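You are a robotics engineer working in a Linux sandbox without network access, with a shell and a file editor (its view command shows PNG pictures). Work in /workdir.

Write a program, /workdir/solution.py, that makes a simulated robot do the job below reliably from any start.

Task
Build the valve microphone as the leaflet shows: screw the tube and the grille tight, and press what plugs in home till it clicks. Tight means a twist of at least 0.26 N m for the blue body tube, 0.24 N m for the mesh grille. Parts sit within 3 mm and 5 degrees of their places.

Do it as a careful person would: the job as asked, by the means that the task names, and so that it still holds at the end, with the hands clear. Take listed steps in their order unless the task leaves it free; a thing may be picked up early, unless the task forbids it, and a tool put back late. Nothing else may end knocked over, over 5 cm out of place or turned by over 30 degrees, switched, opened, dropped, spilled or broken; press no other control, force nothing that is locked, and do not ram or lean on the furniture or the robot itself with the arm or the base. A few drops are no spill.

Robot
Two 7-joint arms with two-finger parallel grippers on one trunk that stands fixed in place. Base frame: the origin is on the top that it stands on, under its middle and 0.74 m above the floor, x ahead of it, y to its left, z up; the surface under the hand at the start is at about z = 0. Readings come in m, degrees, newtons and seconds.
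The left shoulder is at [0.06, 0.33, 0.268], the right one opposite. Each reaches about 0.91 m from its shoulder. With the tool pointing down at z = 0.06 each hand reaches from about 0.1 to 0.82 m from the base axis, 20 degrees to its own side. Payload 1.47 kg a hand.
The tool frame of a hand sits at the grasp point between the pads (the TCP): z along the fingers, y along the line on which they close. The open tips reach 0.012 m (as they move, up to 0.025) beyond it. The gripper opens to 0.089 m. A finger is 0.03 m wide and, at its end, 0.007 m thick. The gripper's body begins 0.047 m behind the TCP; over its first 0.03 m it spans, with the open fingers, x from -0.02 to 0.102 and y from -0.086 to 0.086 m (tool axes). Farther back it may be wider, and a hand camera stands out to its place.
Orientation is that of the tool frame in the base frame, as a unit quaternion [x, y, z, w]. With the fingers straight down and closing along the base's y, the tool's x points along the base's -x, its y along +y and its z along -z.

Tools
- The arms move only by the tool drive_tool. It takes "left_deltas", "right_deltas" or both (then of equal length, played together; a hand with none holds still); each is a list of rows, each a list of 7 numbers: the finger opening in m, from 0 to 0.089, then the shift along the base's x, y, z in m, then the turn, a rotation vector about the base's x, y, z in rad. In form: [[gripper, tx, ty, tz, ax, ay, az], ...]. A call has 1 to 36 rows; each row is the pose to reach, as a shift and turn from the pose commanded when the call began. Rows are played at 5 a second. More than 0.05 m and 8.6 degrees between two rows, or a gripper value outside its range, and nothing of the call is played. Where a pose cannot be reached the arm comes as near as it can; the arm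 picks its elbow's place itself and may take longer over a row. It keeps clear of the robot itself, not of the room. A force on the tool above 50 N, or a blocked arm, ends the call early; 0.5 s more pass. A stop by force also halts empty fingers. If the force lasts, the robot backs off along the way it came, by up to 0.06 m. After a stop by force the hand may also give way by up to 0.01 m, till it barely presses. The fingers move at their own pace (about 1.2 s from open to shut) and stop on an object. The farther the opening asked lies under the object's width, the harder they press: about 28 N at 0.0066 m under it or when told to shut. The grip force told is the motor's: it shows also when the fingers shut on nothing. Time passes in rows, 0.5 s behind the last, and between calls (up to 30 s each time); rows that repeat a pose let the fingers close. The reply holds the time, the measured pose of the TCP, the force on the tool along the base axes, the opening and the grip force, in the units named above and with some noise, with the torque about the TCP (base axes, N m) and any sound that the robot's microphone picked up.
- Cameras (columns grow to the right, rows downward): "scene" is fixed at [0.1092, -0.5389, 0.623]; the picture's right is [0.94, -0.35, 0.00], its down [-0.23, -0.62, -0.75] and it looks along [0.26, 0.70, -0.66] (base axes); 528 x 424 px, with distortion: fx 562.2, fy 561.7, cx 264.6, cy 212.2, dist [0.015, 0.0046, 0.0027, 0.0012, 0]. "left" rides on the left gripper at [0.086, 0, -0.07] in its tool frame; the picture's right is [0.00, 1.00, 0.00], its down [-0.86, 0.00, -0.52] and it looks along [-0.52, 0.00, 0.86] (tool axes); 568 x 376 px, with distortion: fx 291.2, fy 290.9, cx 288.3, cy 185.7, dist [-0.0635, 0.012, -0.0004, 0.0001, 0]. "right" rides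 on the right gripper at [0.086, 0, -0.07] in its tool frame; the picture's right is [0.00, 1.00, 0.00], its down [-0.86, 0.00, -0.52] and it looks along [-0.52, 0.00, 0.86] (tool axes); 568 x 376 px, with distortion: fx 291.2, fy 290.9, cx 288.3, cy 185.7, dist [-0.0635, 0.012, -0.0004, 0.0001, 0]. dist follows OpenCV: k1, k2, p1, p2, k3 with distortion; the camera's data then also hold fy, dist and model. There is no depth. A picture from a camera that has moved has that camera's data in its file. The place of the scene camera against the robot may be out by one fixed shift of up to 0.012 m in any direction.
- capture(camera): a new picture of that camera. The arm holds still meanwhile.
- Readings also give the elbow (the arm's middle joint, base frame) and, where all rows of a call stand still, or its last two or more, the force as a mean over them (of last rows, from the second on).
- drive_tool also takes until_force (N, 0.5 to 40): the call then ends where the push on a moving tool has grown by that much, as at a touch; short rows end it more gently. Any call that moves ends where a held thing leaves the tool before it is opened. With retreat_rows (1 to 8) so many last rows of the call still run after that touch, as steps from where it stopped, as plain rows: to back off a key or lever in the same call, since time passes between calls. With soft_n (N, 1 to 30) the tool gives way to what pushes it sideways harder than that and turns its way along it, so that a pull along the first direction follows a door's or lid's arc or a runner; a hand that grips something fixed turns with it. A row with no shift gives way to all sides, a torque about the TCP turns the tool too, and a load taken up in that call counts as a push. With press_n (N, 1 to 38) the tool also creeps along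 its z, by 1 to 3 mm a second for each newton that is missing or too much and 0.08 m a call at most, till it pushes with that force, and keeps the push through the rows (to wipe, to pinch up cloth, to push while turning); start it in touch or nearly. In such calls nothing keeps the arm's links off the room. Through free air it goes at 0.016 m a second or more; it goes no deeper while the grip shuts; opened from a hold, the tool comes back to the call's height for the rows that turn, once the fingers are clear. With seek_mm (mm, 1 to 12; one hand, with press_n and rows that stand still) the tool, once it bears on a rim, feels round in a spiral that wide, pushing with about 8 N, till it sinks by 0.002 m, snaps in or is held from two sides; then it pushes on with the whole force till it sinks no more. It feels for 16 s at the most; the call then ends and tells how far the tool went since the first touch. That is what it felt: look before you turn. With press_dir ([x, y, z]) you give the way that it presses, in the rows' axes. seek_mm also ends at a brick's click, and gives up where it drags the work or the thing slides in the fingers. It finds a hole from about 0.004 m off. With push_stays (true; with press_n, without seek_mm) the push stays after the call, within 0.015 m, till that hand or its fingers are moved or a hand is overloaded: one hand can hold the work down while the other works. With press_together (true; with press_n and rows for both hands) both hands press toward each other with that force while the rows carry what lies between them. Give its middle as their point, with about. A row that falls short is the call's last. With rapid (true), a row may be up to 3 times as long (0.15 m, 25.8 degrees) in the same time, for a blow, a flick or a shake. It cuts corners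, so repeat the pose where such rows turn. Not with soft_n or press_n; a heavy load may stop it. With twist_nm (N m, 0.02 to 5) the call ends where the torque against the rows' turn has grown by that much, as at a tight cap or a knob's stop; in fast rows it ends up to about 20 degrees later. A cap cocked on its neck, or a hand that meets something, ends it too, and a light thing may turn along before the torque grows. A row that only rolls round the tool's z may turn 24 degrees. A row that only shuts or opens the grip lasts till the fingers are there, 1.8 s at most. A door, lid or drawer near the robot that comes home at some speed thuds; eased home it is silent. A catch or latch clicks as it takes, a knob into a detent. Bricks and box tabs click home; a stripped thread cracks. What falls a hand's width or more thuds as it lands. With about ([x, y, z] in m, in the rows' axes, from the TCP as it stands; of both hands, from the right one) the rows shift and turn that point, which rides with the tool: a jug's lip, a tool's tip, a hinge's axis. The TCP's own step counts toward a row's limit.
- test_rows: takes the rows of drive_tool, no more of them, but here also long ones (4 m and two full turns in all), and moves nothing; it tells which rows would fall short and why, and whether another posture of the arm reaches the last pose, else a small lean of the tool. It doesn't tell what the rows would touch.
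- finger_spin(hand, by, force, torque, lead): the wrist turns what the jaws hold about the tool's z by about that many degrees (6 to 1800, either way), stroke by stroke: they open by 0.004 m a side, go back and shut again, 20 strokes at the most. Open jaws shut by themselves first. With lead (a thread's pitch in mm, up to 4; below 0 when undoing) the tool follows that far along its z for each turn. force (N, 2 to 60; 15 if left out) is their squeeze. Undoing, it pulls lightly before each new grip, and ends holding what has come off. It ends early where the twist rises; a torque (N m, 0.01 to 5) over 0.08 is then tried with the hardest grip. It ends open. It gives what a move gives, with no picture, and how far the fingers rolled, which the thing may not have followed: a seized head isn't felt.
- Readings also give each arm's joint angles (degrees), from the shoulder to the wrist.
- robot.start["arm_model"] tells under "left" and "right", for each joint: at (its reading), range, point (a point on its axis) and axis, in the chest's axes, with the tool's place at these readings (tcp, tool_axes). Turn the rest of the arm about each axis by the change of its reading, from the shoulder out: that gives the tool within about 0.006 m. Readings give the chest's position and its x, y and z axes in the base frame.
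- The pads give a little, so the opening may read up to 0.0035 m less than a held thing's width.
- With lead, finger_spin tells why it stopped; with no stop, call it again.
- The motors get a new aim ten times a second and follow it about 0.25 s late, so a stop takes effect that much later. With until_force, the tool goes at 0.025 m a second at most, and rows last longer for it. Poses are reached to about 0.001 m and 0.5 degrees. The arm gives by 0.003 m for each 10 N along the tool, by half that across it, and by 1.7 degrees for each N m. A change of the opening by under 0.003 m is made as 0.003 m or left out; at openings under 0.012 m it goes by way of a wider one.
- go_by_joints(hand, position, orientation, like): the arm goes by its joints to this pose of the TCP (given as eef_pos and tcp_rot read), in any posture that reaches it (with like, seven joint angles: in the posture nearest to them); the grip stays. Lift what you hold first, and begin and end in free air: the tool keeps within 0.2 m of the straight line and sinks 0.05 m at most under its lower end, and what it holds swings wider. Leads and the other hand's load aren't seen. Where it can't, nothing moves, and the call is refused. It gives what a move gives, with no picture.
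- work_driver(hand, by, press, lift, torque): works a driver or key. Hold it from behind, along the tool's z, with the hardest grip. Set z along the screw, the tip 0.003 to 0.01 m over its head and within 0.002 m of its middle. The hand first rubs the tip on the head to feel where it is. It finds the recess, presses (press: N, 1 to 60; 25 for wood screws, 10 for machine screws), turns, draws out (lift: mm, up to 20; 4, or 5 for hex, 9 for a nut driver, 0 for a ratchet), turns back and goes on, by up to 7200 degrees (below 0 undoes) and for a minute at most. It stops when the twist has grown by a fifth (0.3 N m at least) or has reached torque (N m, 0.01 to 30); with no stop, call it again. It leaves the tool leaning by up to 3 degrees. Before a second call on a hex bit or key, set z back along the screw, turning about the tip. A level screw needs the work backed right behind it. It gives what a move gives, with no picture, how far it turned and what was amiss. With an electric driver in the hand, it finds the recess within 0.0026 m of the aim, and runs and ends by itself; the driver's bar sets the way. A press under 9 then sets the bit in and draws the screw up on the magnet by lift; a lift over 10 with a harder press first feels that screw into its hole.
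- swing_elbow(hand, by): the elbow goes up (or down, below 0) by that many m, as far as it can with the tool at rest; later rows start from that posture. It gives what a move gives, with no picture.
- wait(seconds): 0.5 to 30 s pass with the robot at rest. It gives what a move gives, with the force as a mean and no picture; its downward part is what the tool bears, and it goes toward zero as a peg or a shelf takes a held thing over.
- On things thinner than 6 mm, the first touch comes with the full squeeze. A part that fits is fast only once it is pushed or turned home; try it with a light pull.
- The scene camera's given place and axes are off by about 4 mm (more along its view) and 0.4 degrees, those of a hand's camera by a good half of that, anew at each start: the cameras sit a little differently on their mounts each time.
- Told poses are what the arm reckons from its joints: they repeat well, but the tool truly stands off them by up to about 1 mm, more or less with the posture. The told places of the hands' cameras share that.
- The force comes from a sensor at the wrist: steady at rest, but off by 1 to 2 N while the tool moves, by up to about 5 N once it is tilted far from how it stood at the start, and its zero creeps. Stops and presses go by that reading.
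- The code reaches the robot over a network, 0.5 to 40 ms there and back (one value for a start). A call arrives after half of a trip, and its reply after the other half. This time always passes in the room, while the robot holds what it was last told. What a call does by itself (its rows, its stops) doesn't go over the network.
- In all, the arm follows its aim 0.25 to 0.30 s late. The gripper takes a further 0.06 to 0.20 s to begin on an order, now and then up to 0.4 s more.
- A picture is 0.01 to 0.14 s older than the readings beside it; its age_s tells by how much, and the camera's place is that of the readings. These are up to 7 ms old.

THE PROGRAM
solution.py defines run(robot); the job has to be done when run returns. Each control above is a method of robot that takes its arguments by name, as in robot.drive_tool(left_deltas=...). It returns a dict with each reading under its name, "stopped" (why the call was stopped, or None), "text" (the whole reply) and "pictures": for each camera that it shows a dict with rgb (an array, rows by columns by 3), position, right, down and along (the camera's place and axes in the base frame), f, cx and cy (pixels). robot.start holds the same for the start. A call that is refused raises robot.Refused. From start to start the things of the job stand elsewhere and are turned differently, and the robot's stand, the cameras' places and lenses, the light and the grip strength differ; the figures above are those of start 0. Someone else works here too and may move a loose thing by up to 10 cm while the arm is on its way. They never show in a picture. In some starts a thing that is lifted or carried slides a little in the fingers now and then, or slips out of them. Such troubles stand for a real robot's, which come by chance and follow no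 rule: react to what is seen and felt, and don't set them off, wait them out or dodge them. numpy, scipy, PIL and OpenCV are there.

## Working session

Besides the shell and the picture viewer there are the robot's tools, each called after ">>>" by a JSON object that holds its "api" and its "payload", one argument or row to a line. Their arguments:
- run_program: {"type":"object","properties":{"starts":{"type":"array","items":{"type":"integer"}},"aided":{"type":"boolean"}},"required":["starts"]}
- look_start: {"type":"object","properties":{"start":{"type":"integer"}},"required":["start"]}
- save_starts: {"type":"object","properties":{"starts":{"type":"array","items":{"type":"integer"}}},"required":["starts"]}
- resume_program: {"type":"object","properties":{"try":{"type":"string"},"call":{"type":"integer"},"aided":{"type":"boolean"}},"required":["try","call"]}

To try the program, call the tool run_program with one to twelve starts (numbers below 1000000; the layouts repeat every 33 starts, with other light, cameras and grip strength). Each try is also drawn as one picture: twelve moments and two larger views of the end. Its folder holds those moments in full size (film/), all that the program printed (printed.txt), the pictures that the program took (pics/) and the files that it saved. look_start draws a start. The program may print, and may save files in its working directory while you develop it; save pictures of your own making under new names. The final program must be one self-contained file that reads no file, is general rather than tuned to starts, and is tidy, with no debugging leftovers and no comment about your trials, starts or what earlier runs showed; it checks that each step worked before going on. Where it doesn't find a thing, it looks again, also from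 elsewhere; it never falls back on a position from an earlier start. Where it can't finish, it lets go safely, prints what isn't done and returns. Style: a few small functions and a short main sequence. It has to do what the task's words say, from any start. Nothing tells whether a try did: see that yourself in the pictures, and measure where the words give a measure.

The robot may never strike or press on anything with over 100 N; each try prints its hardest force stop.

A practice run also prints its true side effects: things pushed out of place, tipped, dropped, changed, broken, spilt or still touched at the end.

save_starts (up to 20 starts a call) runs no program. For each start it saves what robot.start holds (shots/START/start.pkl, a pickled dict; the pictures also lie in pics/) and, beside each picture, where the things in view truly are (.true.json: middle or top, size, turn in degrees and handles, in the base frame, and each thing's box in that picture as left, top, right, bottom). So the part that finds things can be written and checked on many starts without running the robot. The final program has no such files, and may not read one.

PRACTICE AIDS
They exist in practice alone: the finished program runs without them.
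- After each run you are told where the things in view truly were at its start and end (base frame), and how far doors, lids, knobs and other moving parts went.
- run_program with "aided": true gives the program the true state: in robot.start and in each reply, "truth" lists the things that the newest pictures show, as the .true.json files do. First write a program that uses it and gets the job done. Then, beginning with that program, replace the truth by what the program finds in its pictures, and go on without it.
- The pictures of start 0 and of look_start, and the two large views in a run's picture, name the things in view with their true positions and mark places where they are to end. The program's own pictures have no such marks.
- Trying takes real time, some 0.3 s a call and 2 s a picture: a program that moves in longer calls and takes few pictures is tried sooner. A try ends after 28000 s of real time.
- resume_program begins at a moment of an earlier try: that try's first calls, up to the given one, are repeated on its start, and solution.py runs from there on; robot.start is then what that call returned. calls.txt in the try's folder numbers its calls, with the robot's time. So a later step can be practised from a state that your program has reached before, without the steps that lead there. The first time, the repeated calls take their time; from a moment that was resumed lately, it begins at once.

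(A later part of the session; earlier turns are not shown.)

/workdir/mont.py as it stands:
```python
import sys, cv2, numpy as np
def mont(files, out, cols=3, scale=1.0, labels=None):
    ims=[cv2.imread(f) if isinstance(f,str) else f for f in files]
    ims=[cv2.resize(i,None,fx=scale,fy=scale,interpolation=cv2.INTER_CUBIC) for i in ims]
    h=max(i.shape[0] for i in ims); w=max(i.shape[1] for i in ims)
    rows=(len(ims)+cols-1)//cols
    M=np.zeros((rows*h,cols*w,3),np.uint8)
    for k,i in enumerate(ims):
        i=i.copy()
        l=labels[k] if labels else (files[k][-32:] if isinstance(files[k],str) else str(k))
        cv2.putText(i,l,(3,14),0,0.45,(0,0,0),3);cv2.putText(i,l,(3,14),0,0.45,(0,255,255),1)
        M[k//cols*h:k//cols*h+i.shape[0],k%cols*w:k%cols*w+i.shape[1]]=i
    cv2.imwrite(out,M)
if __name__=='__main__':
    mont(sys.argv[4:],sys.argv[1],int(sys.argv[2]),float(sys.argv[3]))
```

View /workdir/v/a.png

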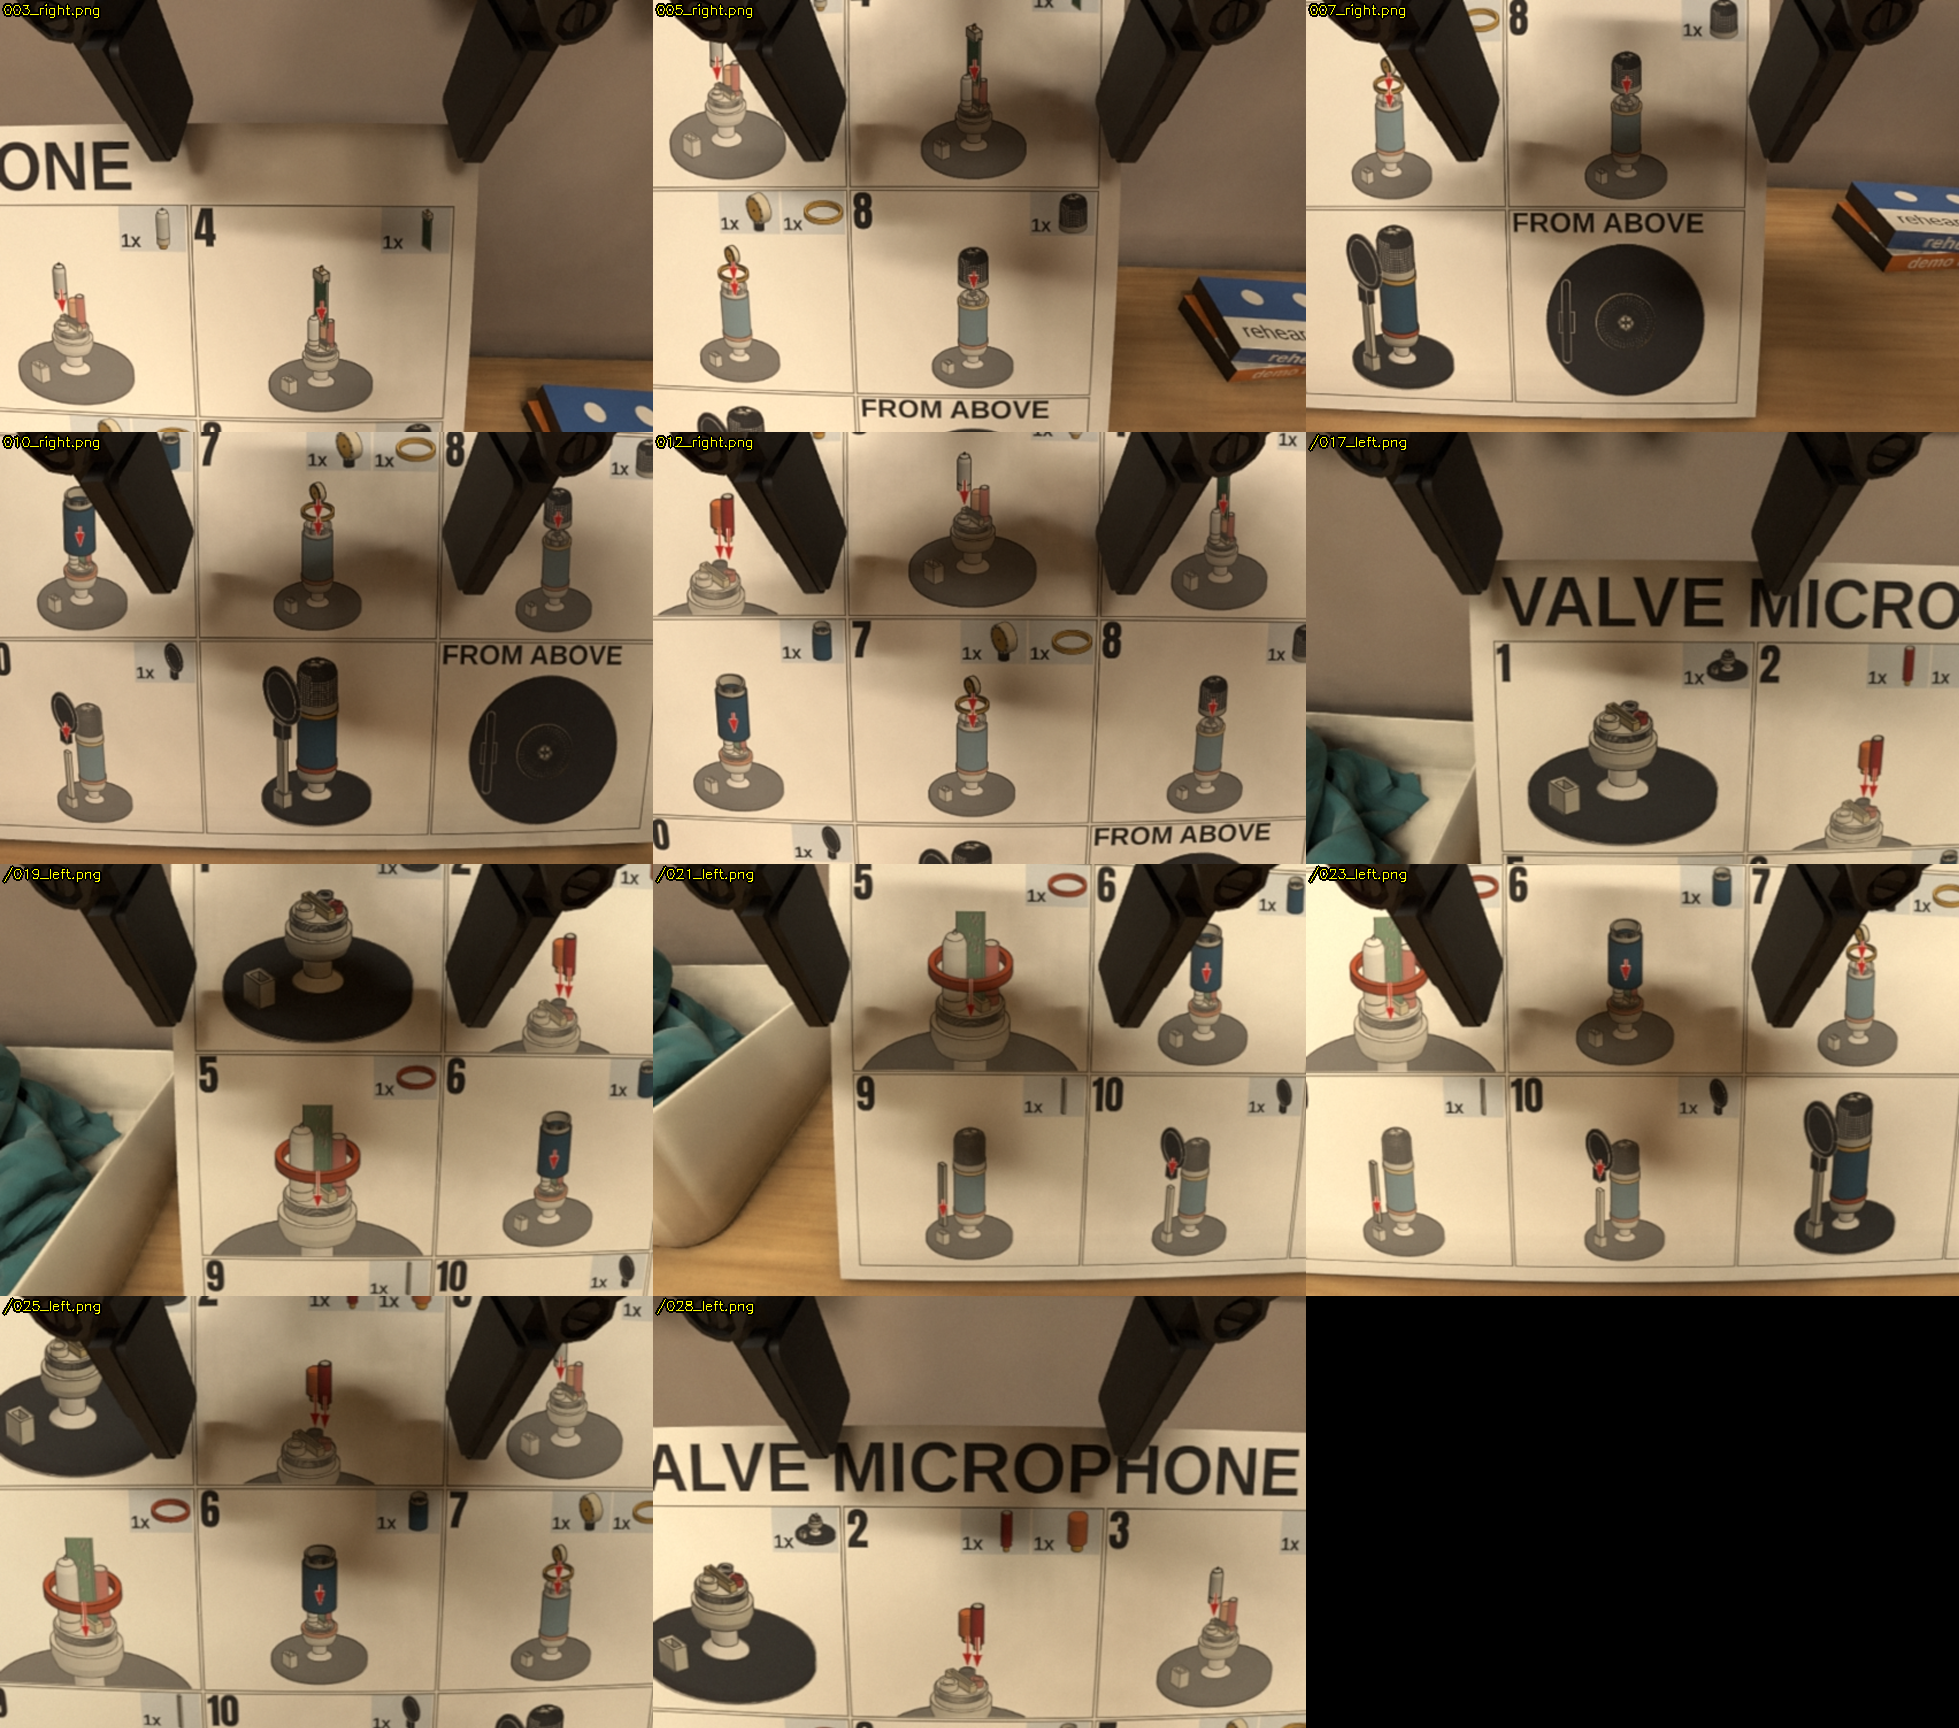

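```bash
cd /workdir; cat > solution.py <<'E'
import numpy as np, cv2, pickle
from scipy.spatial.transform import Rotation as Rot
CAM_P=np.array([0.086,0,-0.07]); a=np.radians(31.1)
CAM_R=np.array([[0,-np.cos(a),-np.sin(a)],[1,0,0],[0,-np.sin(a),np.cos(a)]])
def cam_pose(target, az, el, dist):
    az,el=np.radians(az),np.radians(el)
    along=np.array([np.cos(az)*np.cos(el),np.sin(az)*np.cos(el),-np.sin(el)])
    d=np.array([np.cos(az)*np.sin(el),np.sin(az)*np.sin(el),np.cos(el)])
    Rc=np.c_[np.cross(d,along),d,along]
    R=Rc@CAM_R.T
    return np.array(target)-along*dist-R@CAM_P, R
def run(robot):
    log=[]
    def go(hand,p,R):
        try:
            r=robot.go_by_joints(hand=hand,position=[float(x) for x in p],orientation=[float(x) for x in Rot.from_matrix(R).as_quat()])
            return r
        except robot.Refused as e:
            print('refused',e)
    def shot(hand,name,t,az,el,dist,up=0.0):
        p,R=cam_pose(t,az,el,dist); p=p+[0,0,up]
        if go(hand,p,R):
            robot.wait(seconds=0.5)
            r=robot.capture(camera=hand); r.pop('text'); log.append((name,hand,az,el,r))
    D=np.diag([-1.,1,-1])
    go('left',[0.3,0.55,0.3],D)
    b=[0.232,0.176,0.075]
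    shot('right','base',b,60,90,0.11,0.0)
    for az in (0,45,90,135,180): shot('right','base',b,az,60,0.12,0.015)
    for az in (60,120): shot('right','base',b,az,20,0.12,0.035)
    shot('right','base',[0.232,0.176,0.03],90,89,0.2,0.0)
    go('right',[0.3,0.0,0.3],D)
    shot('right','tube',[0.427,0.061,0.035],0,89,0.14,0.0)
    shot('right','tube',[0.4,0.07,0.04],-21,35,0.13,0.035)
    shot('right','tube',[0.4,0.07,0.04],-21,50,0.12,0.025)
    shot('right','ring',[0.282,0.014,0.013],0,60,0.15,0.015)
    shot('right','caps',[0.25,-0.06,0.03],0,35,0.13,0.035)
    shot('right','caps',[0.25,-0.06,0.03],0,70,0.13,0.0)
    shot('right','caps',[0.25,-0.06,0.03],-90,55,0.15,0.02)
    go('right',[0.3,-0.1,0.3],D)
    shot('right','grille',[0.297,-0.133,0.036],30,89,0.15,0.0)
    shot('right','grille',[0.297,-0.133,0.036],119,35,0.16,0.035)
    go('right',[0.3,-0.1,0.3],D)
    shot('right','post',[0.37,-0.09,0.08],0,45,0.17,0.03)
    shot('right','post',[0.37,-0.09,0.13],0,89,0.13,0.0)
    shot('right','post',[0.37,-0.13,0.08],90,45,0.17,0.04)
    go('right',[0.3,-0.25,0.3],D)
    shot('left','trans',[0.288,0.342,0.016],0,89,0.10,0.0)
    shot('left','trans',[0.288,0.342,0.016],-15,60,0.13,0.005)
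    shot('left','cap',[0.413,0.397,0.014],0,89,0.10,0.0)
    shot('left','cap',[0.413,0.397,0.014],45,60,0.13,0.005)
    shot('left','ring',[0.344,0.457,0.013],0,89,0.12,0.0)
    shot('left','pcb',[0.344,0.532,0.011],30,89,0.12,0.0)
    shot('left','pcb',[0.344,0.532,0.011],30,50,0.13,0.02)
    shot('left','pcb',[0.32,0.57,0.011],-59,35,0.12,0.045)
    go('left',[0.3,0.5,0.2],D)
    shot('left','valve',[0.265,0.497,0.037],-90,30,0.12,0.04)
    shot('left','valve',[0.265,0.497,0.037],0,30,0.12,0.04)
    go('left',[0.3,0.55,0.3],D)
    pickle.dump(log,open('log.pkl','wb'))
E
```

```text
(no output)
```

>>> {"api": "run_program", "payload": {
  "starts": [0],
  "aided": true
}}

```text
start 0: the program ran to its end; ended at 122 s after 100 calls; force stops 3, the hardest at 54 N; side effects: none; picture: runs/004_start0/film.png
truly, at the start (base frame, m): microphone base middle [0.232, 0.176, 0.042], turned 75.0 degrees; rubber ring middle [0.344, 0.457, 0.013], turned 27.0 degrees; brass ring middle [0.282, 0.014, 0.013], turned 2.0 degrees; copper transformer middle [0.288, 0.342, 0.016], turned 74.0 degrees; red capacitor middle [0.413, 0.397, 0.014], turned 138.0 degrees; glass valve middle [0.265, 0.497, 0.037], turned -94.0 degrees; circuit board middle [0.344, 0.532, 0.011], turned -149.0 degrees; blue body tube middle [0.427, 0.061, 0.033], turned -21.0 degrees; gold capsule middle [0.25, -0.06, 0.03], turned -90.0 degrees; mesh grille middle [0.297, -0.133, 0.036], turned 119.0 degrees; metal post middle [0.37, -0.047, 0.072], turned -90.0 degrees; pop screen middle [0.37, -0.13, 0.062], turned -90.0 degrees; purple parts board middle [0.31, -0.055, 0.017], turned -90.0 degrees; microphone leaflet middle [0.606, 0.234, 0.133], turned -87.0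 degrees; beige parts board middle [0.321, 0.433, 0.011], turned -94.0 degrees; teal t-shirt middle [0.614, 0.683, 0.048], its own corners (two of the hem, then the upper outer ends) [[0.52, 0.674, 0.008], [0.624, 0.702, 0.006], [0.533, 0.554, 0.016], [0.545, 0.742, 0.005]], the middle of its top edge [0.724, 0.65, 0.009], 12% lying open
truly, at the end (base frame, m): microphone base middle [0.232, 0.176, 0.042], turned 75.0 degrees; rubber ring middle [0.237, 0.614, 0.013], turned 70.0 degrees; brass ring middle [0.359, -0.075, 0.013], turned -22.0 degrees; copper transformer middle [0.29, 0.386, 0.007], turned -91.0 degrees; red capacitor middle [0.492, 0.431, 0.006], turned 172.0 degrees; glass valve middle [0.143, 0.589, 0.037], turned -44.0 degrees; circuit board middle [0.172, 0.68, 0.009], turned -96.0 degrees; blue body tube middle [0.447, 0.15, 0.026], turned -116.0 degrees; gold capsule middle [0.3, -0.129, 0.03], turned -115.0 degrees; mesh grille middle [0.309, -0.215, 0.036], turned 172.0 degrees; metal post middle [0.414, -0.168, 0.072], turned -115.0 degrees; pop screen middle [0.378, -0.243, 0.062], turned -116.0 degrees; beige parts board middle [0.232, 0.583, 0.011], turned -48.0 degrees; purple parts board middle [0.356, -0.15, 0.017], turned -115.0 degrees; teal t-shirt middle [0.614, 0.683, 0.048], its own corners (two of the hem, then the upper outer ends) [[0.52, 0.674, 0.008], [0.624, 0.702, 0.006], [0.533, 0.554, 0.016], [0.545, 0.742, 0.005]], the middle of its top edge [0.724, 0.65, 0.009], 12% lying open
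```

```bash
cd /workdir; cat runs/004_start0/printed.txt; python3 - <<'E'
import cv2,glob,pickle
from mont import mont
L=pickle.load(open('runs/004_start0/log.pkl','rb'))
ims=[cv2.rotate(r['pictures'][h]['rgb'][...,::-1].copy(),cv2.ROTATE_180) for n,h,az,el,r in L]
lab=[f'{i} {n} {az} {el} t{r["time"]}' for i,(n,h,az,el,r) in enumerate(L)]
mont(ims,'v/a.png',5,0.66,lab)
E
```

```text
Traceback (most recent call last):
  File "<stdin>", line 5, in <module>
KeyError: 'time'
```

View /workdir/v/a.png

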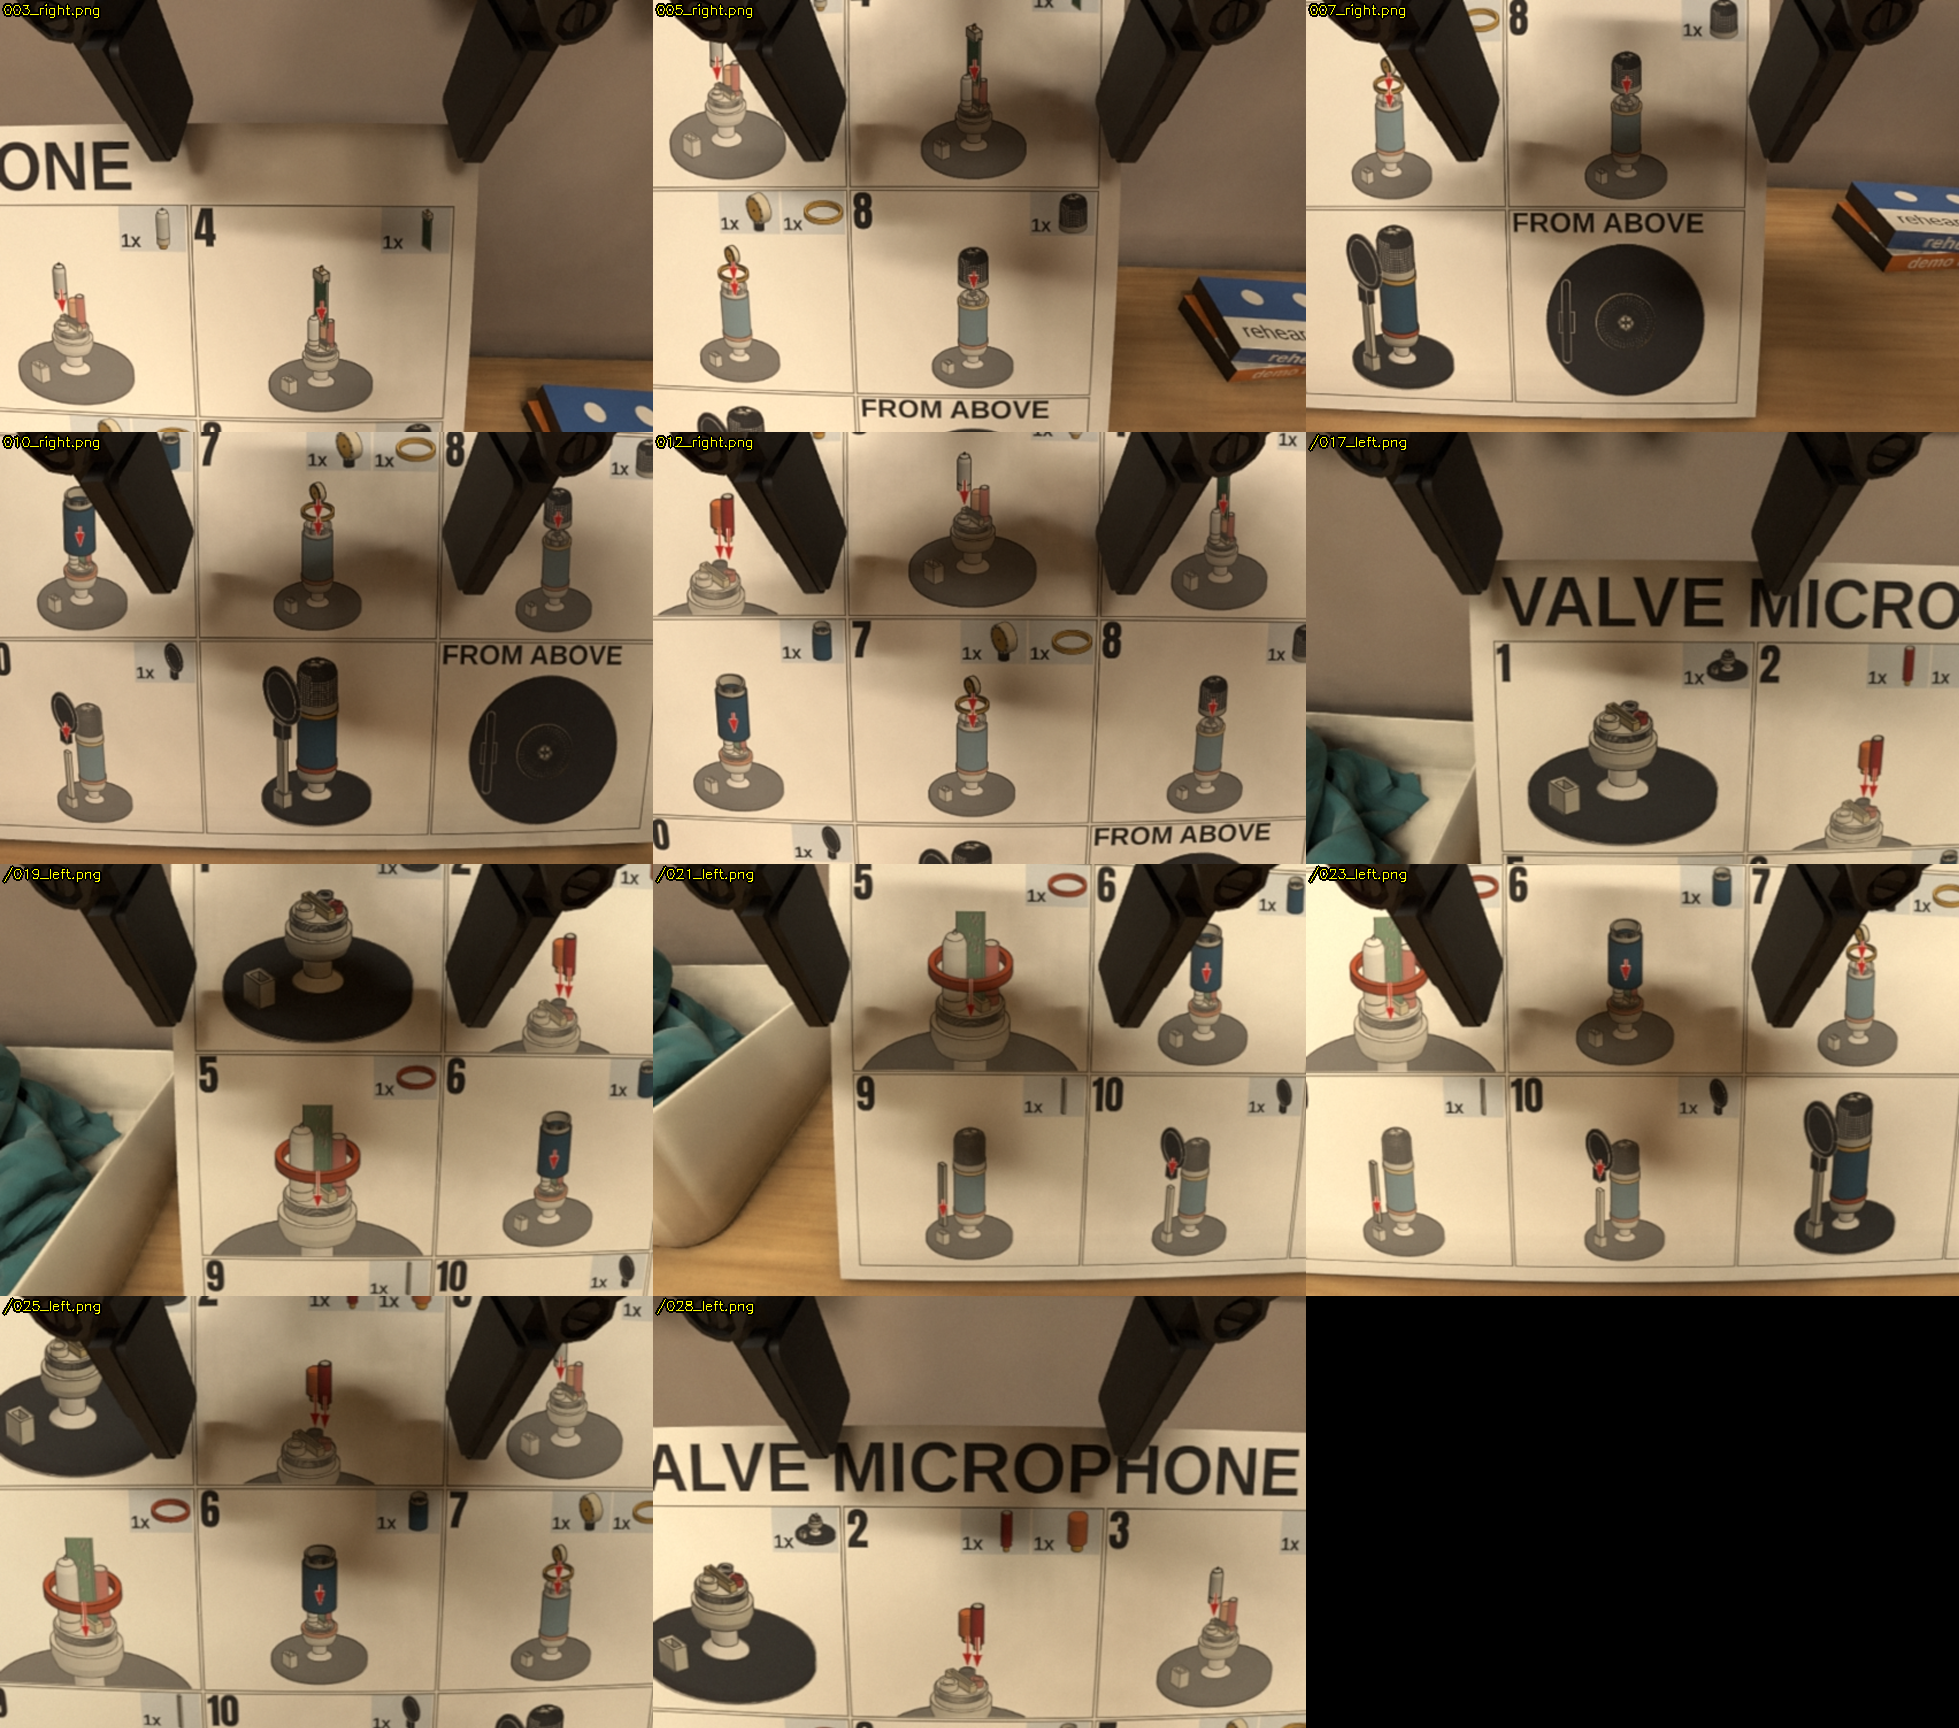

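```bash
cd /workdir; python3 - <<'E'
import cv2,glob,pickle
from mont import mont
L=pickle.load(open('runs/004_start0/log.pkl','rb'))
print(L[0][4].keys())
ims=[cv2.rotate(r['pictures'][h]['rgb'][...,::-1].copy(),cv2.ROTATE_180) for n,h,az,el,r in L]
lab=[f'{i} {n} {az} {el}' for i,(n,h,az,el,r) in enumerate(L)]
mont(ims,'v/a.png',6,0.55,lab)
E
```

```text
dict_keys(['stopped', 'taken', 'truth', 'pictures'])
```

View /workdir/v/a.png

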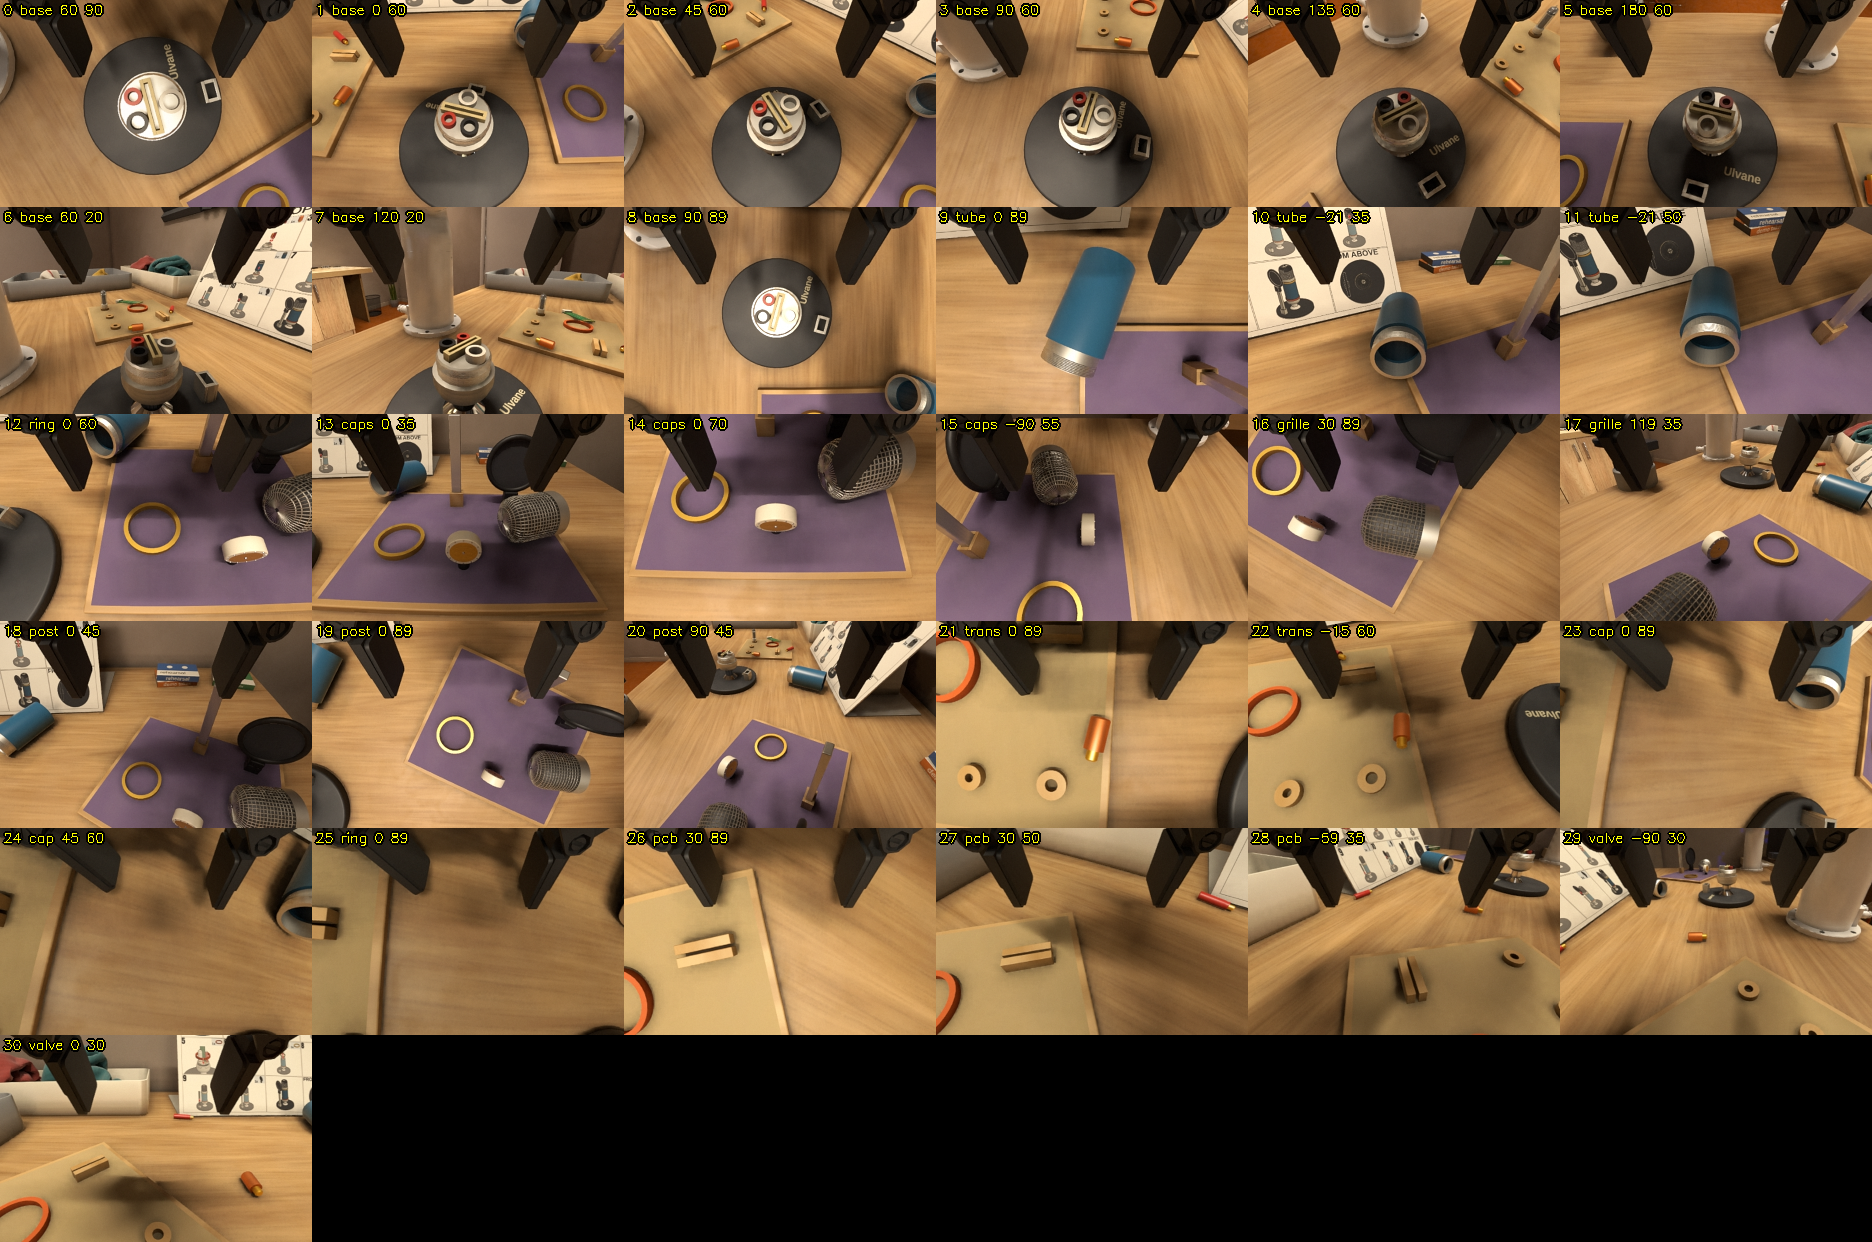

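```bash
cd /workdir; python3 - <<'E'
import cv2,glob,pickle
from mont import mont
L=pickle.load(open('runs/004_start0/log.pkl','rb'))
ims=[cv2.rotate(r['pictures'][h]['rgb'][...,::-1].copy(),cv2.ROTATE_180) for n,h,az,el,r in L]
def c(i,x,y,s=80): return ims[i][max(0,y-s):y+s,x-s:x+s]
mont([c(0,280,190),c(1,278,225),c(3,278,225),c(4,278,225),c(6,278,296),c(7,278,296),c(9,275,255),c(11,275,240),c(13,275,250),c(14,275,190),c(15,275,205),c(16,280,205)],'v/a.png',4,3)
E
```

```text
(no output)
```

View /workdir/v/a.png

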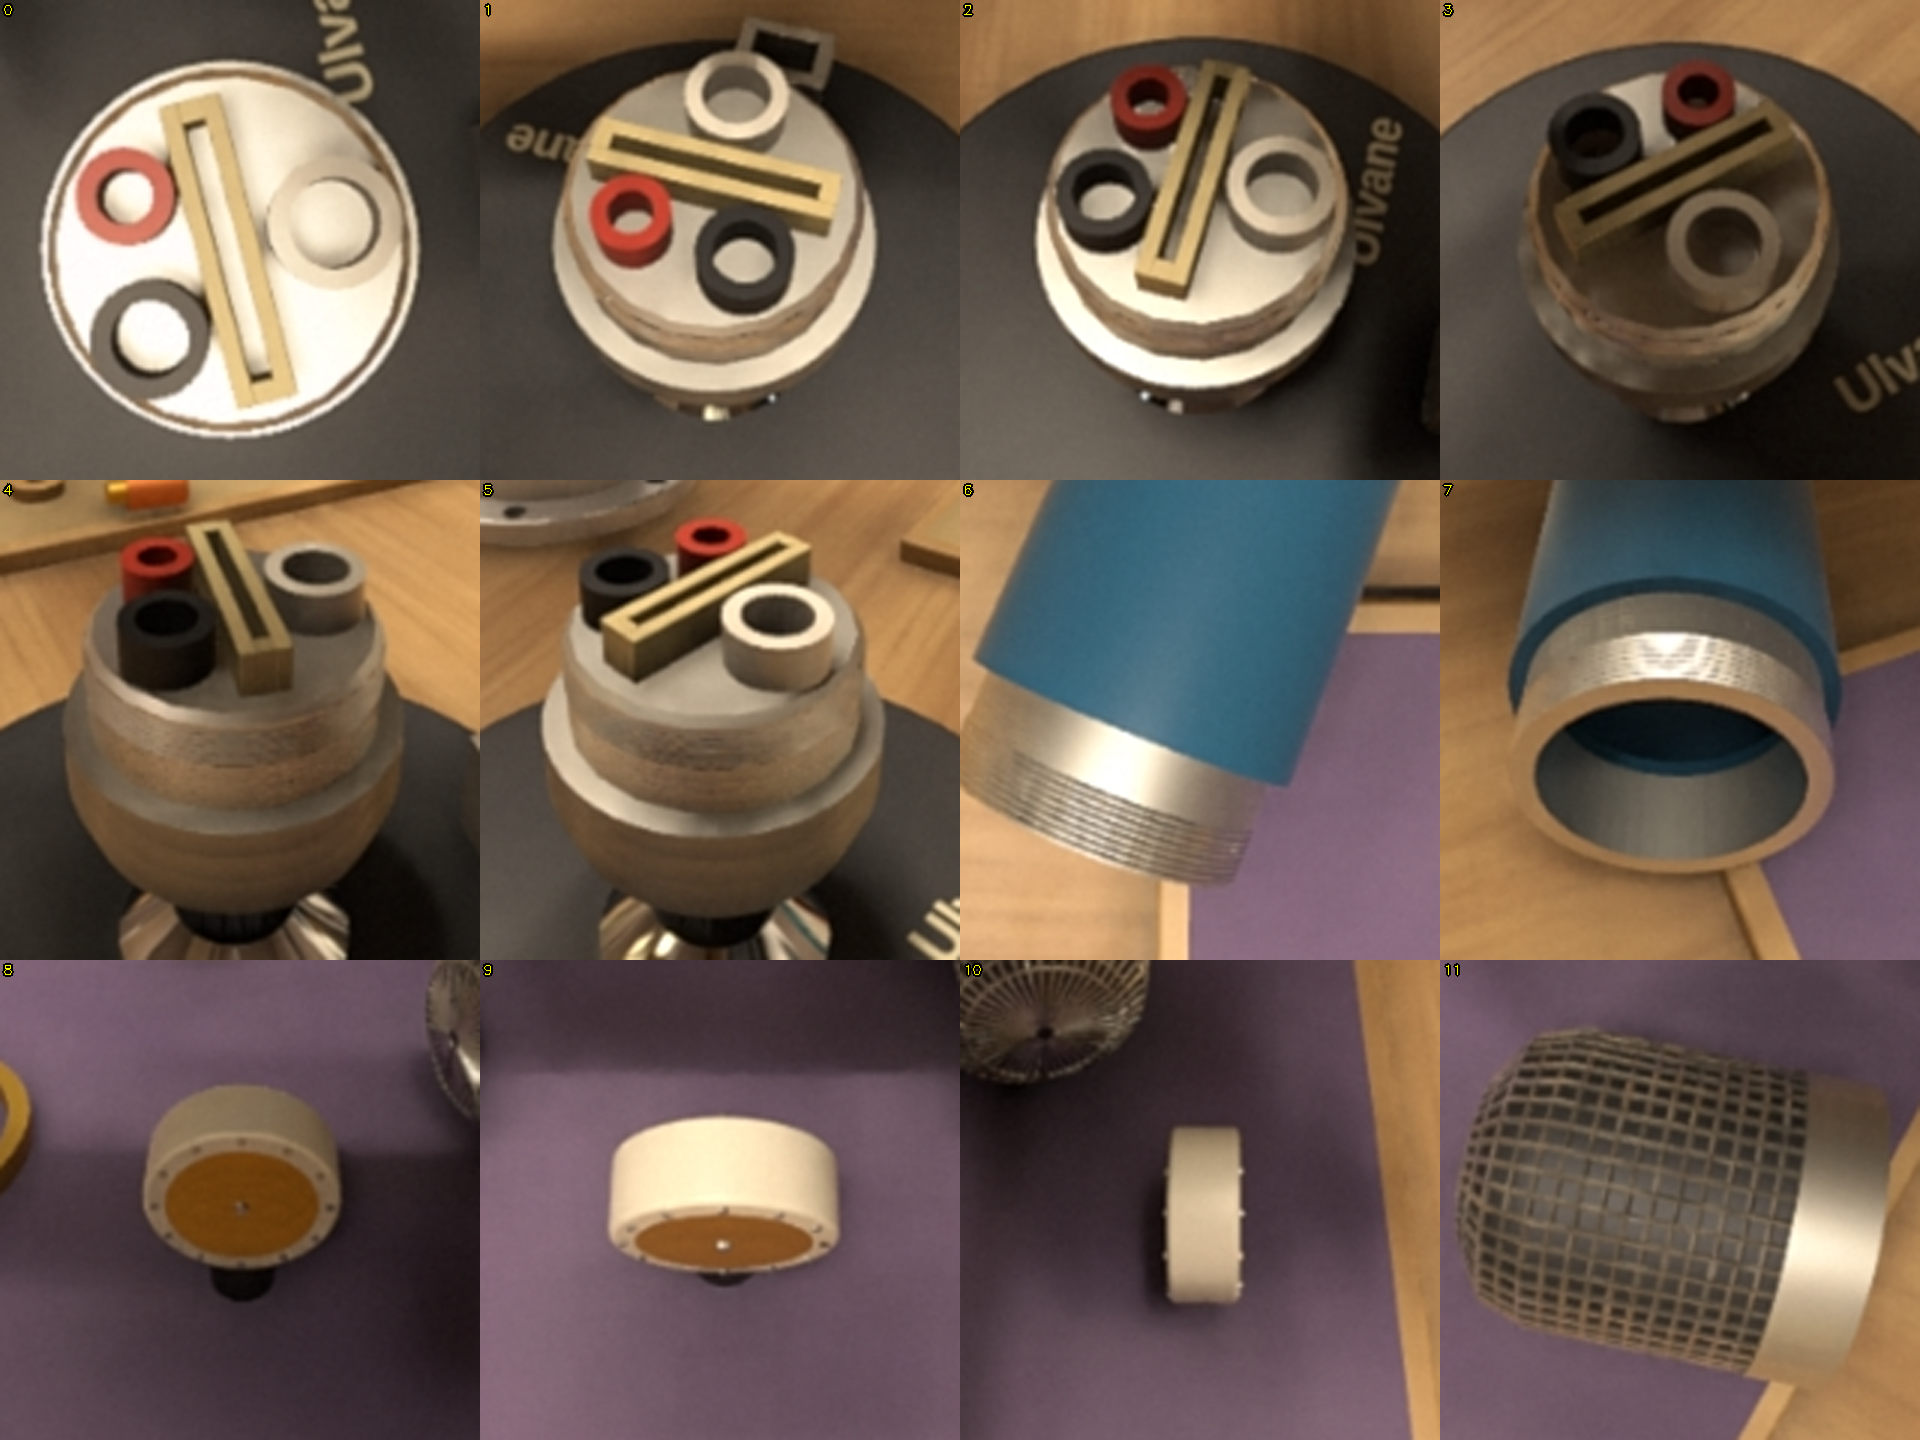

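```bash
cd /workdir; cat > solution.py <<'E'
import numpy as np, cv2, pickle
from scipy.spatial.transform import Rotation as Rot
CAM_P=np.array([0.086,0,-0.07]); a=np.radians(31.1)
CAM_R=np.array([[0,-np.cos(a),-np.sin(a)],[1,0,0],[0,-np.sin(a),np.cos(a)]])
def cam_pose(target, az, el, dist):
    az,el=np.radians(az),np.radians(el)
    along=np.array([np.cos(az)*np.cos(el),np.sin(az)*np.cos(el),-np.sin(el)])
    d=np.array([np.cos(az)*np.sin(el),np.sin(az)*np.sin(el),np.cos(el)])
    Rc=np.c_[np.cross(d,along),d,along]
    R=Rc@CAM_R.T
    return np.array(target)-along*dist-R@CAM_P, R
def run(robot):
    log=[]
    T={}
    for t in robot.start['truth']: T[t['name']]=t
    print(list(T))
    def go(hand,p,R):
        try:
            r=robot.go_by_joints(hand=hand,position=[float(x) for x in p],orientation=[float(x) for x in Rot.from_matrix(R).as_quat()])
            return r
        except robot.Refused as e:
            print('refused',e)
    def shot(hand,name,t,az,el,dist,zmin=0.05):
        p,R=cam_pose(t,az,el,dist); p[2]=max(p[2],zmin)
        go(hand,p+[0,0,0.13],R)
        if go(hand,p,R):
            w=robot.wait(seconds=0.5)
            r=robot.capture(camera=hand); r.pop('text'); r['w']=w; log.append((name,hand,az,el,r))
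        go(hand,p+[0,0,0.13],R)
    D=np.diag([-1.,1,-1])
    go('right',[0.3,-0.35,0.3],D)
    for n in ('copper transformer','red capacitor','glass valve','circuit board','rubber ring'):
        t=T[n]
        shot('left',n,t['centre'],0,89,0.13,0.045)
        shot('left',n,t['centre'],-50,45,0.11,0.05 if n!='glass valve' else 0.085)
        if n=='circuit board':
            for az in (-100,30,-150): shot('left',n,t['centre'],az,35,0.11,0.075)
    go('left',[0.3,0.55,0.3],D)
    for n in ('metal post','pop screen'):
        t=T[n]; c=np.array(t['centre'])
        shot('right',n,c+[0,0,0.05],0,89,0.13,0.16)
        shot('right',n,c,0,25,0.17,0.13)
        shot('right',n,c,80,30,0.17,0.16)
    for n in ('gold capsule','mesh grille'):
        t=T[n]; c=np.array(t['centre'])
        shot('right',n,c,0,89,0.14,0.14)
        shot('right',n,c,70,45,0.13,0.1)
    pickle.dump(log,open('log.pkl','wb'))
E
```

```text
(no output)
```

>>> {"api": "run_program", "payload": {
  "starts": [0,1],
  "aided": true
}}

```text
start 0: the program ran to its end; ended at 149 s after 117 calls; force stops 0; side effects: none; picture: runs/005_start0/film.png
truly, at the start (base frame, m): microphone base middle [0.232, 0.176, 0.042], turned 75.0 degrees; rubber ring middle [0.344, 0.457, 0.013], turned 27.0 degrees; brass ring middle [0.282, 0.014, 0.013], turned 2.0 degrees; copper transformer middle [0.288, 0.342, 0.016], turned 74.0 degrees; red capacitor middle [0.413, 0.397, 0.014], turned 138.0 degrees; glass valve middle [0.265, 0.497, 0.037], turned -94.0 degrees; circuit board middle [0.344, 0.532, 0.011], turned -149.0 degrees; blue body tube middle [0.427, 0.061, 0.033], turned -21.0 degrees; gold capsule middle [0.25, -0.06, 0.03], turned -90.0 degrees; mesh grille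 middle [0.297, -0.133, 0.036], turned 119.0 degrees; metal post middle [0.37, -0.047, 0.072], turned -90.0 degrees; pop screen middle [0.37, -0.13, 0.062], turned -90.0 degrees; purple parts board middle [0.31, -0.055, 0.017], turned -90.0 degrees; microphone leaflet middle [0.606, 0.234, 0.133], turned -87.0 degrees; beige parts board middle [0.321, 0.433, 0.011], turned -94.0 degrees; teal t-shirt middle [0.614, 0.683, 0.048], its own corners (two of the hem, then the upper outer ends) [[0.52, 0.674, 0.008], [0.624, 0.702, 0.006], [0.533, 0.554, 0.016], [0.545, 0.742, 0.005]], the middle of its top edge [0.724, 0.65, 0.009], 12% lying open
truly, at the end (base frame, m): microphone base middle [0.232, 0.176, 0.042], turned 75.0 degrees; rubber ring middle [0.344, 0.457, 0.013], turned 27.0 degrees; brass ring middle [0.282, 0.014, 0.013], turned 2.0 degrees; copper transformer middle [0.288, 0.342, 0.016], turned 74.0 degrees; red capacitor middle [0.413, 0.397, 0.014], turned 138.0 degrees; glass valve middle [0.265, 0.497, 0.037], turned -94.0 degrees; circuit board middle [0.317, 0.621, 0.004], turned -150.0 degrees; blue body tube middle [0.427, 0.061, 0.033], turned -21.0 degrees; gold capsule middle [0.25, -0.06, 0.03], turned -90.0 degrees; mesh grille middle [0.297, -0.133, 0.036], turned 119.0 degrees; metal post middle [0.37, -0.047, 0.072], turned -90.0 degrees; pop screen middle [0.37, -0.13, 0.062], turned -90.0 degrees; purple parts board middle [0.31, -0.055, 0.017], turned -90.0 degrees; beige parts board middle [0.321, 0.433, 0.011], turned -94.0 degrees; yellow sock middle [0.353, 0.841, 0.021], its own corners (two of the hem, then the upper outer ends) [[0.285, 0.816, 0.005], [0.371, 0.805, 0.026], [0.366, 0.854, 0.006], [0.38, 0.899, 0.009]], the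 middle of its top edge [0.324, 0.872, 0.03], 32% lying open; cassette case middle [0.663, -0.154, 0.026], turned -93.0 degrees
['microphone base', 'rubber ring', 'brass ring', 'copper transformer', 'red capacitor', 'glass valve', 'circuit board', 'blue body tube', 'gold capsule', 'mesh grille', 'metal post', 'pop screen', 'purple parts board', 'microphone leaflet', 'beige parts board', 'teal t-shirt']

start 1: the program ran to its end; ended at 173 s after 117 calls; force stops 0; side effects: none; picture: runs/005_start1/film.png
truly, at the start (base frame, m): microphone base middle [0.364, 0.062, 0.042], turned 3.0 degrees; rubber ring middle [0.421, 0.279, 0.011], turned 2.0 degrees; brass ring middle [0.259, -0.096, 0.013], turned -95.0 degrees; copper transformer middle [0.297, 0.257, 0.016], turned 121.0 degrees; red capacitor middle [0.405, 0.218, 0.014], turned -60.0 degrees; glass valve middle [0.258, 0.415, 0.008], turned 124.0 degrees; circuit board middle [0.336, 0.173, 0.009], turned 63.0 degrees; blue body tube middle [0.437, -0.121, 0.031], turned -74.0 degrees; gold capsule middle [0.323, -0.201, 0.015], turned -178.0 degrees; mesh grille middle [0.332, -0.382, 0.027], turned -60.0 degrees; metal post middle [0.37, -0.197, 0.072], turned -90.0 degrees; pop screen middle [0.37, -0.28, 0.062], turned -90.0 degrees; microphone leaflet middle [0.598, -0.003, 0.133], turned -91.0 degrees; purple parts board middle [0.31, -0.205, 0.017], turned -90.0 degrees; beige parts board middle [0.31, 0.285, 0.011], turned -90.0 degrees; cassette case middle [0.663, -0.304, 0.026], turned -93.0 degrees
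truly, at the end (base frame, m): microphone base middle [0.364, 0.062, 0.042], turned 3.0 degrees; rubber ring middle [0.421, 0.279, 0.011], turned 2.0 degrees; brass ring middle [0.211, -0.135, 0.013], turned -103.0 degrees; copper transformer middle [0.297, 0.257, 0.016], turned 121.0 degrees; red capacitor middle [0.405, 0.218, 0.014], turned -60.0 degrees; glass valve middle [0.258, 0.415, 0.008], turned 124.0 degrees; circuit board middle [0.336, 0.173, 0.009], turned 63.0 degrees; blue body tube middle [0.455, -0.186, 0.026], turned 142.0 degrees; gold capsule middle [0.26, -0.247, 0.015], turned 174.0 degrees; metal post middle [0.306, -0.251, 0.072], turned -98.0 degrees; pop screen middle [0.295, -0.334, 0.062], turned -98.0 degrees; purple parts board middle [0.246, -0.251, 0.017], turned -98.0 degrees; grey basket middle [0.225, 0.772, 0.035], turned -90.0 degrees; cassette case middle [0.663, -0.304, 0.026], turned -93.0 degrees; beige parts board middle [0.31, 0.285, 0.011], turned -90.0 degrees; cassette case middle [0.66, -0.46, 0.009], turned -102.0 degrees
['microphone base', 'rubber ring', 'brass ring', 'copper transformer', 'red capacitor', 'glass valve', 'circuit board', 'blue body tube', 'gold capsule', 'mesh grille', 'metal post', 'pop screen', 'microphone leaflet', 'purple parts board', 'beige parts board', 'cassette case']
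```

```bash
cd /workdir; cat > crop.py <<'E'
import cv2,pickle,numpy as np
from mont import mont
def proj(p,X):
    X=np.atleast_2d(X)-p['position']; x=X@p['right']/(X@p['along']); y=X@p['down']/(X@p['along'])
    k1,k2,p1,p2,k3=p['dist']; r2=x*x+y*y; g=1+k1*r2+k2*r2*r2+k3*r2**3
    return np.c_[p['cx']+p['f']*(x*g+2*p1*x*y+p2*(r2+2*x*x)),p['cy']+p['fy']*(y*g+p1*(r2+2*y*y)+2*p2*x*y)]
def crop(p,X,s,out=400):
    u=proj(p,X)[0]; k=out/(2*s)
    M=np.array([[-k,0,out/2+k*u[0]],[0,-k,out/2+k*u[1]]])
    return cv2.warpAffine(p['rgb'][...,::-1].copy(),M,(out,out),flags=cv2.INTER_CUBIC)
E
python3 - <<'E'
from crop import *
ims=[];lab=[]
for s in (0,1):
  L=pickle.load(open(f'runs/005_start{s}/log.pkl','rb'))
  for i,(n,h,az,el,r) in enumerate(L):
    t=[t for t in r['truth'] if t['name']==n]
    if not t: continue
    if s==1 and n in('copper transformer','red capacitor','metal post','pop screen','rubber ring'): continue
    t=t[0]; p=r['pictures'][h]; d=np.linalg.norm(p['position']-t['centre'])
    ims.append(crop(p,t['centre'],max(t['size'])*0.7*291/d,320)); lab.append(f'{s}.{i} {n}')
mont(ims,'v/a.png',6,1,lab)
E
```

```text
(no output)
```

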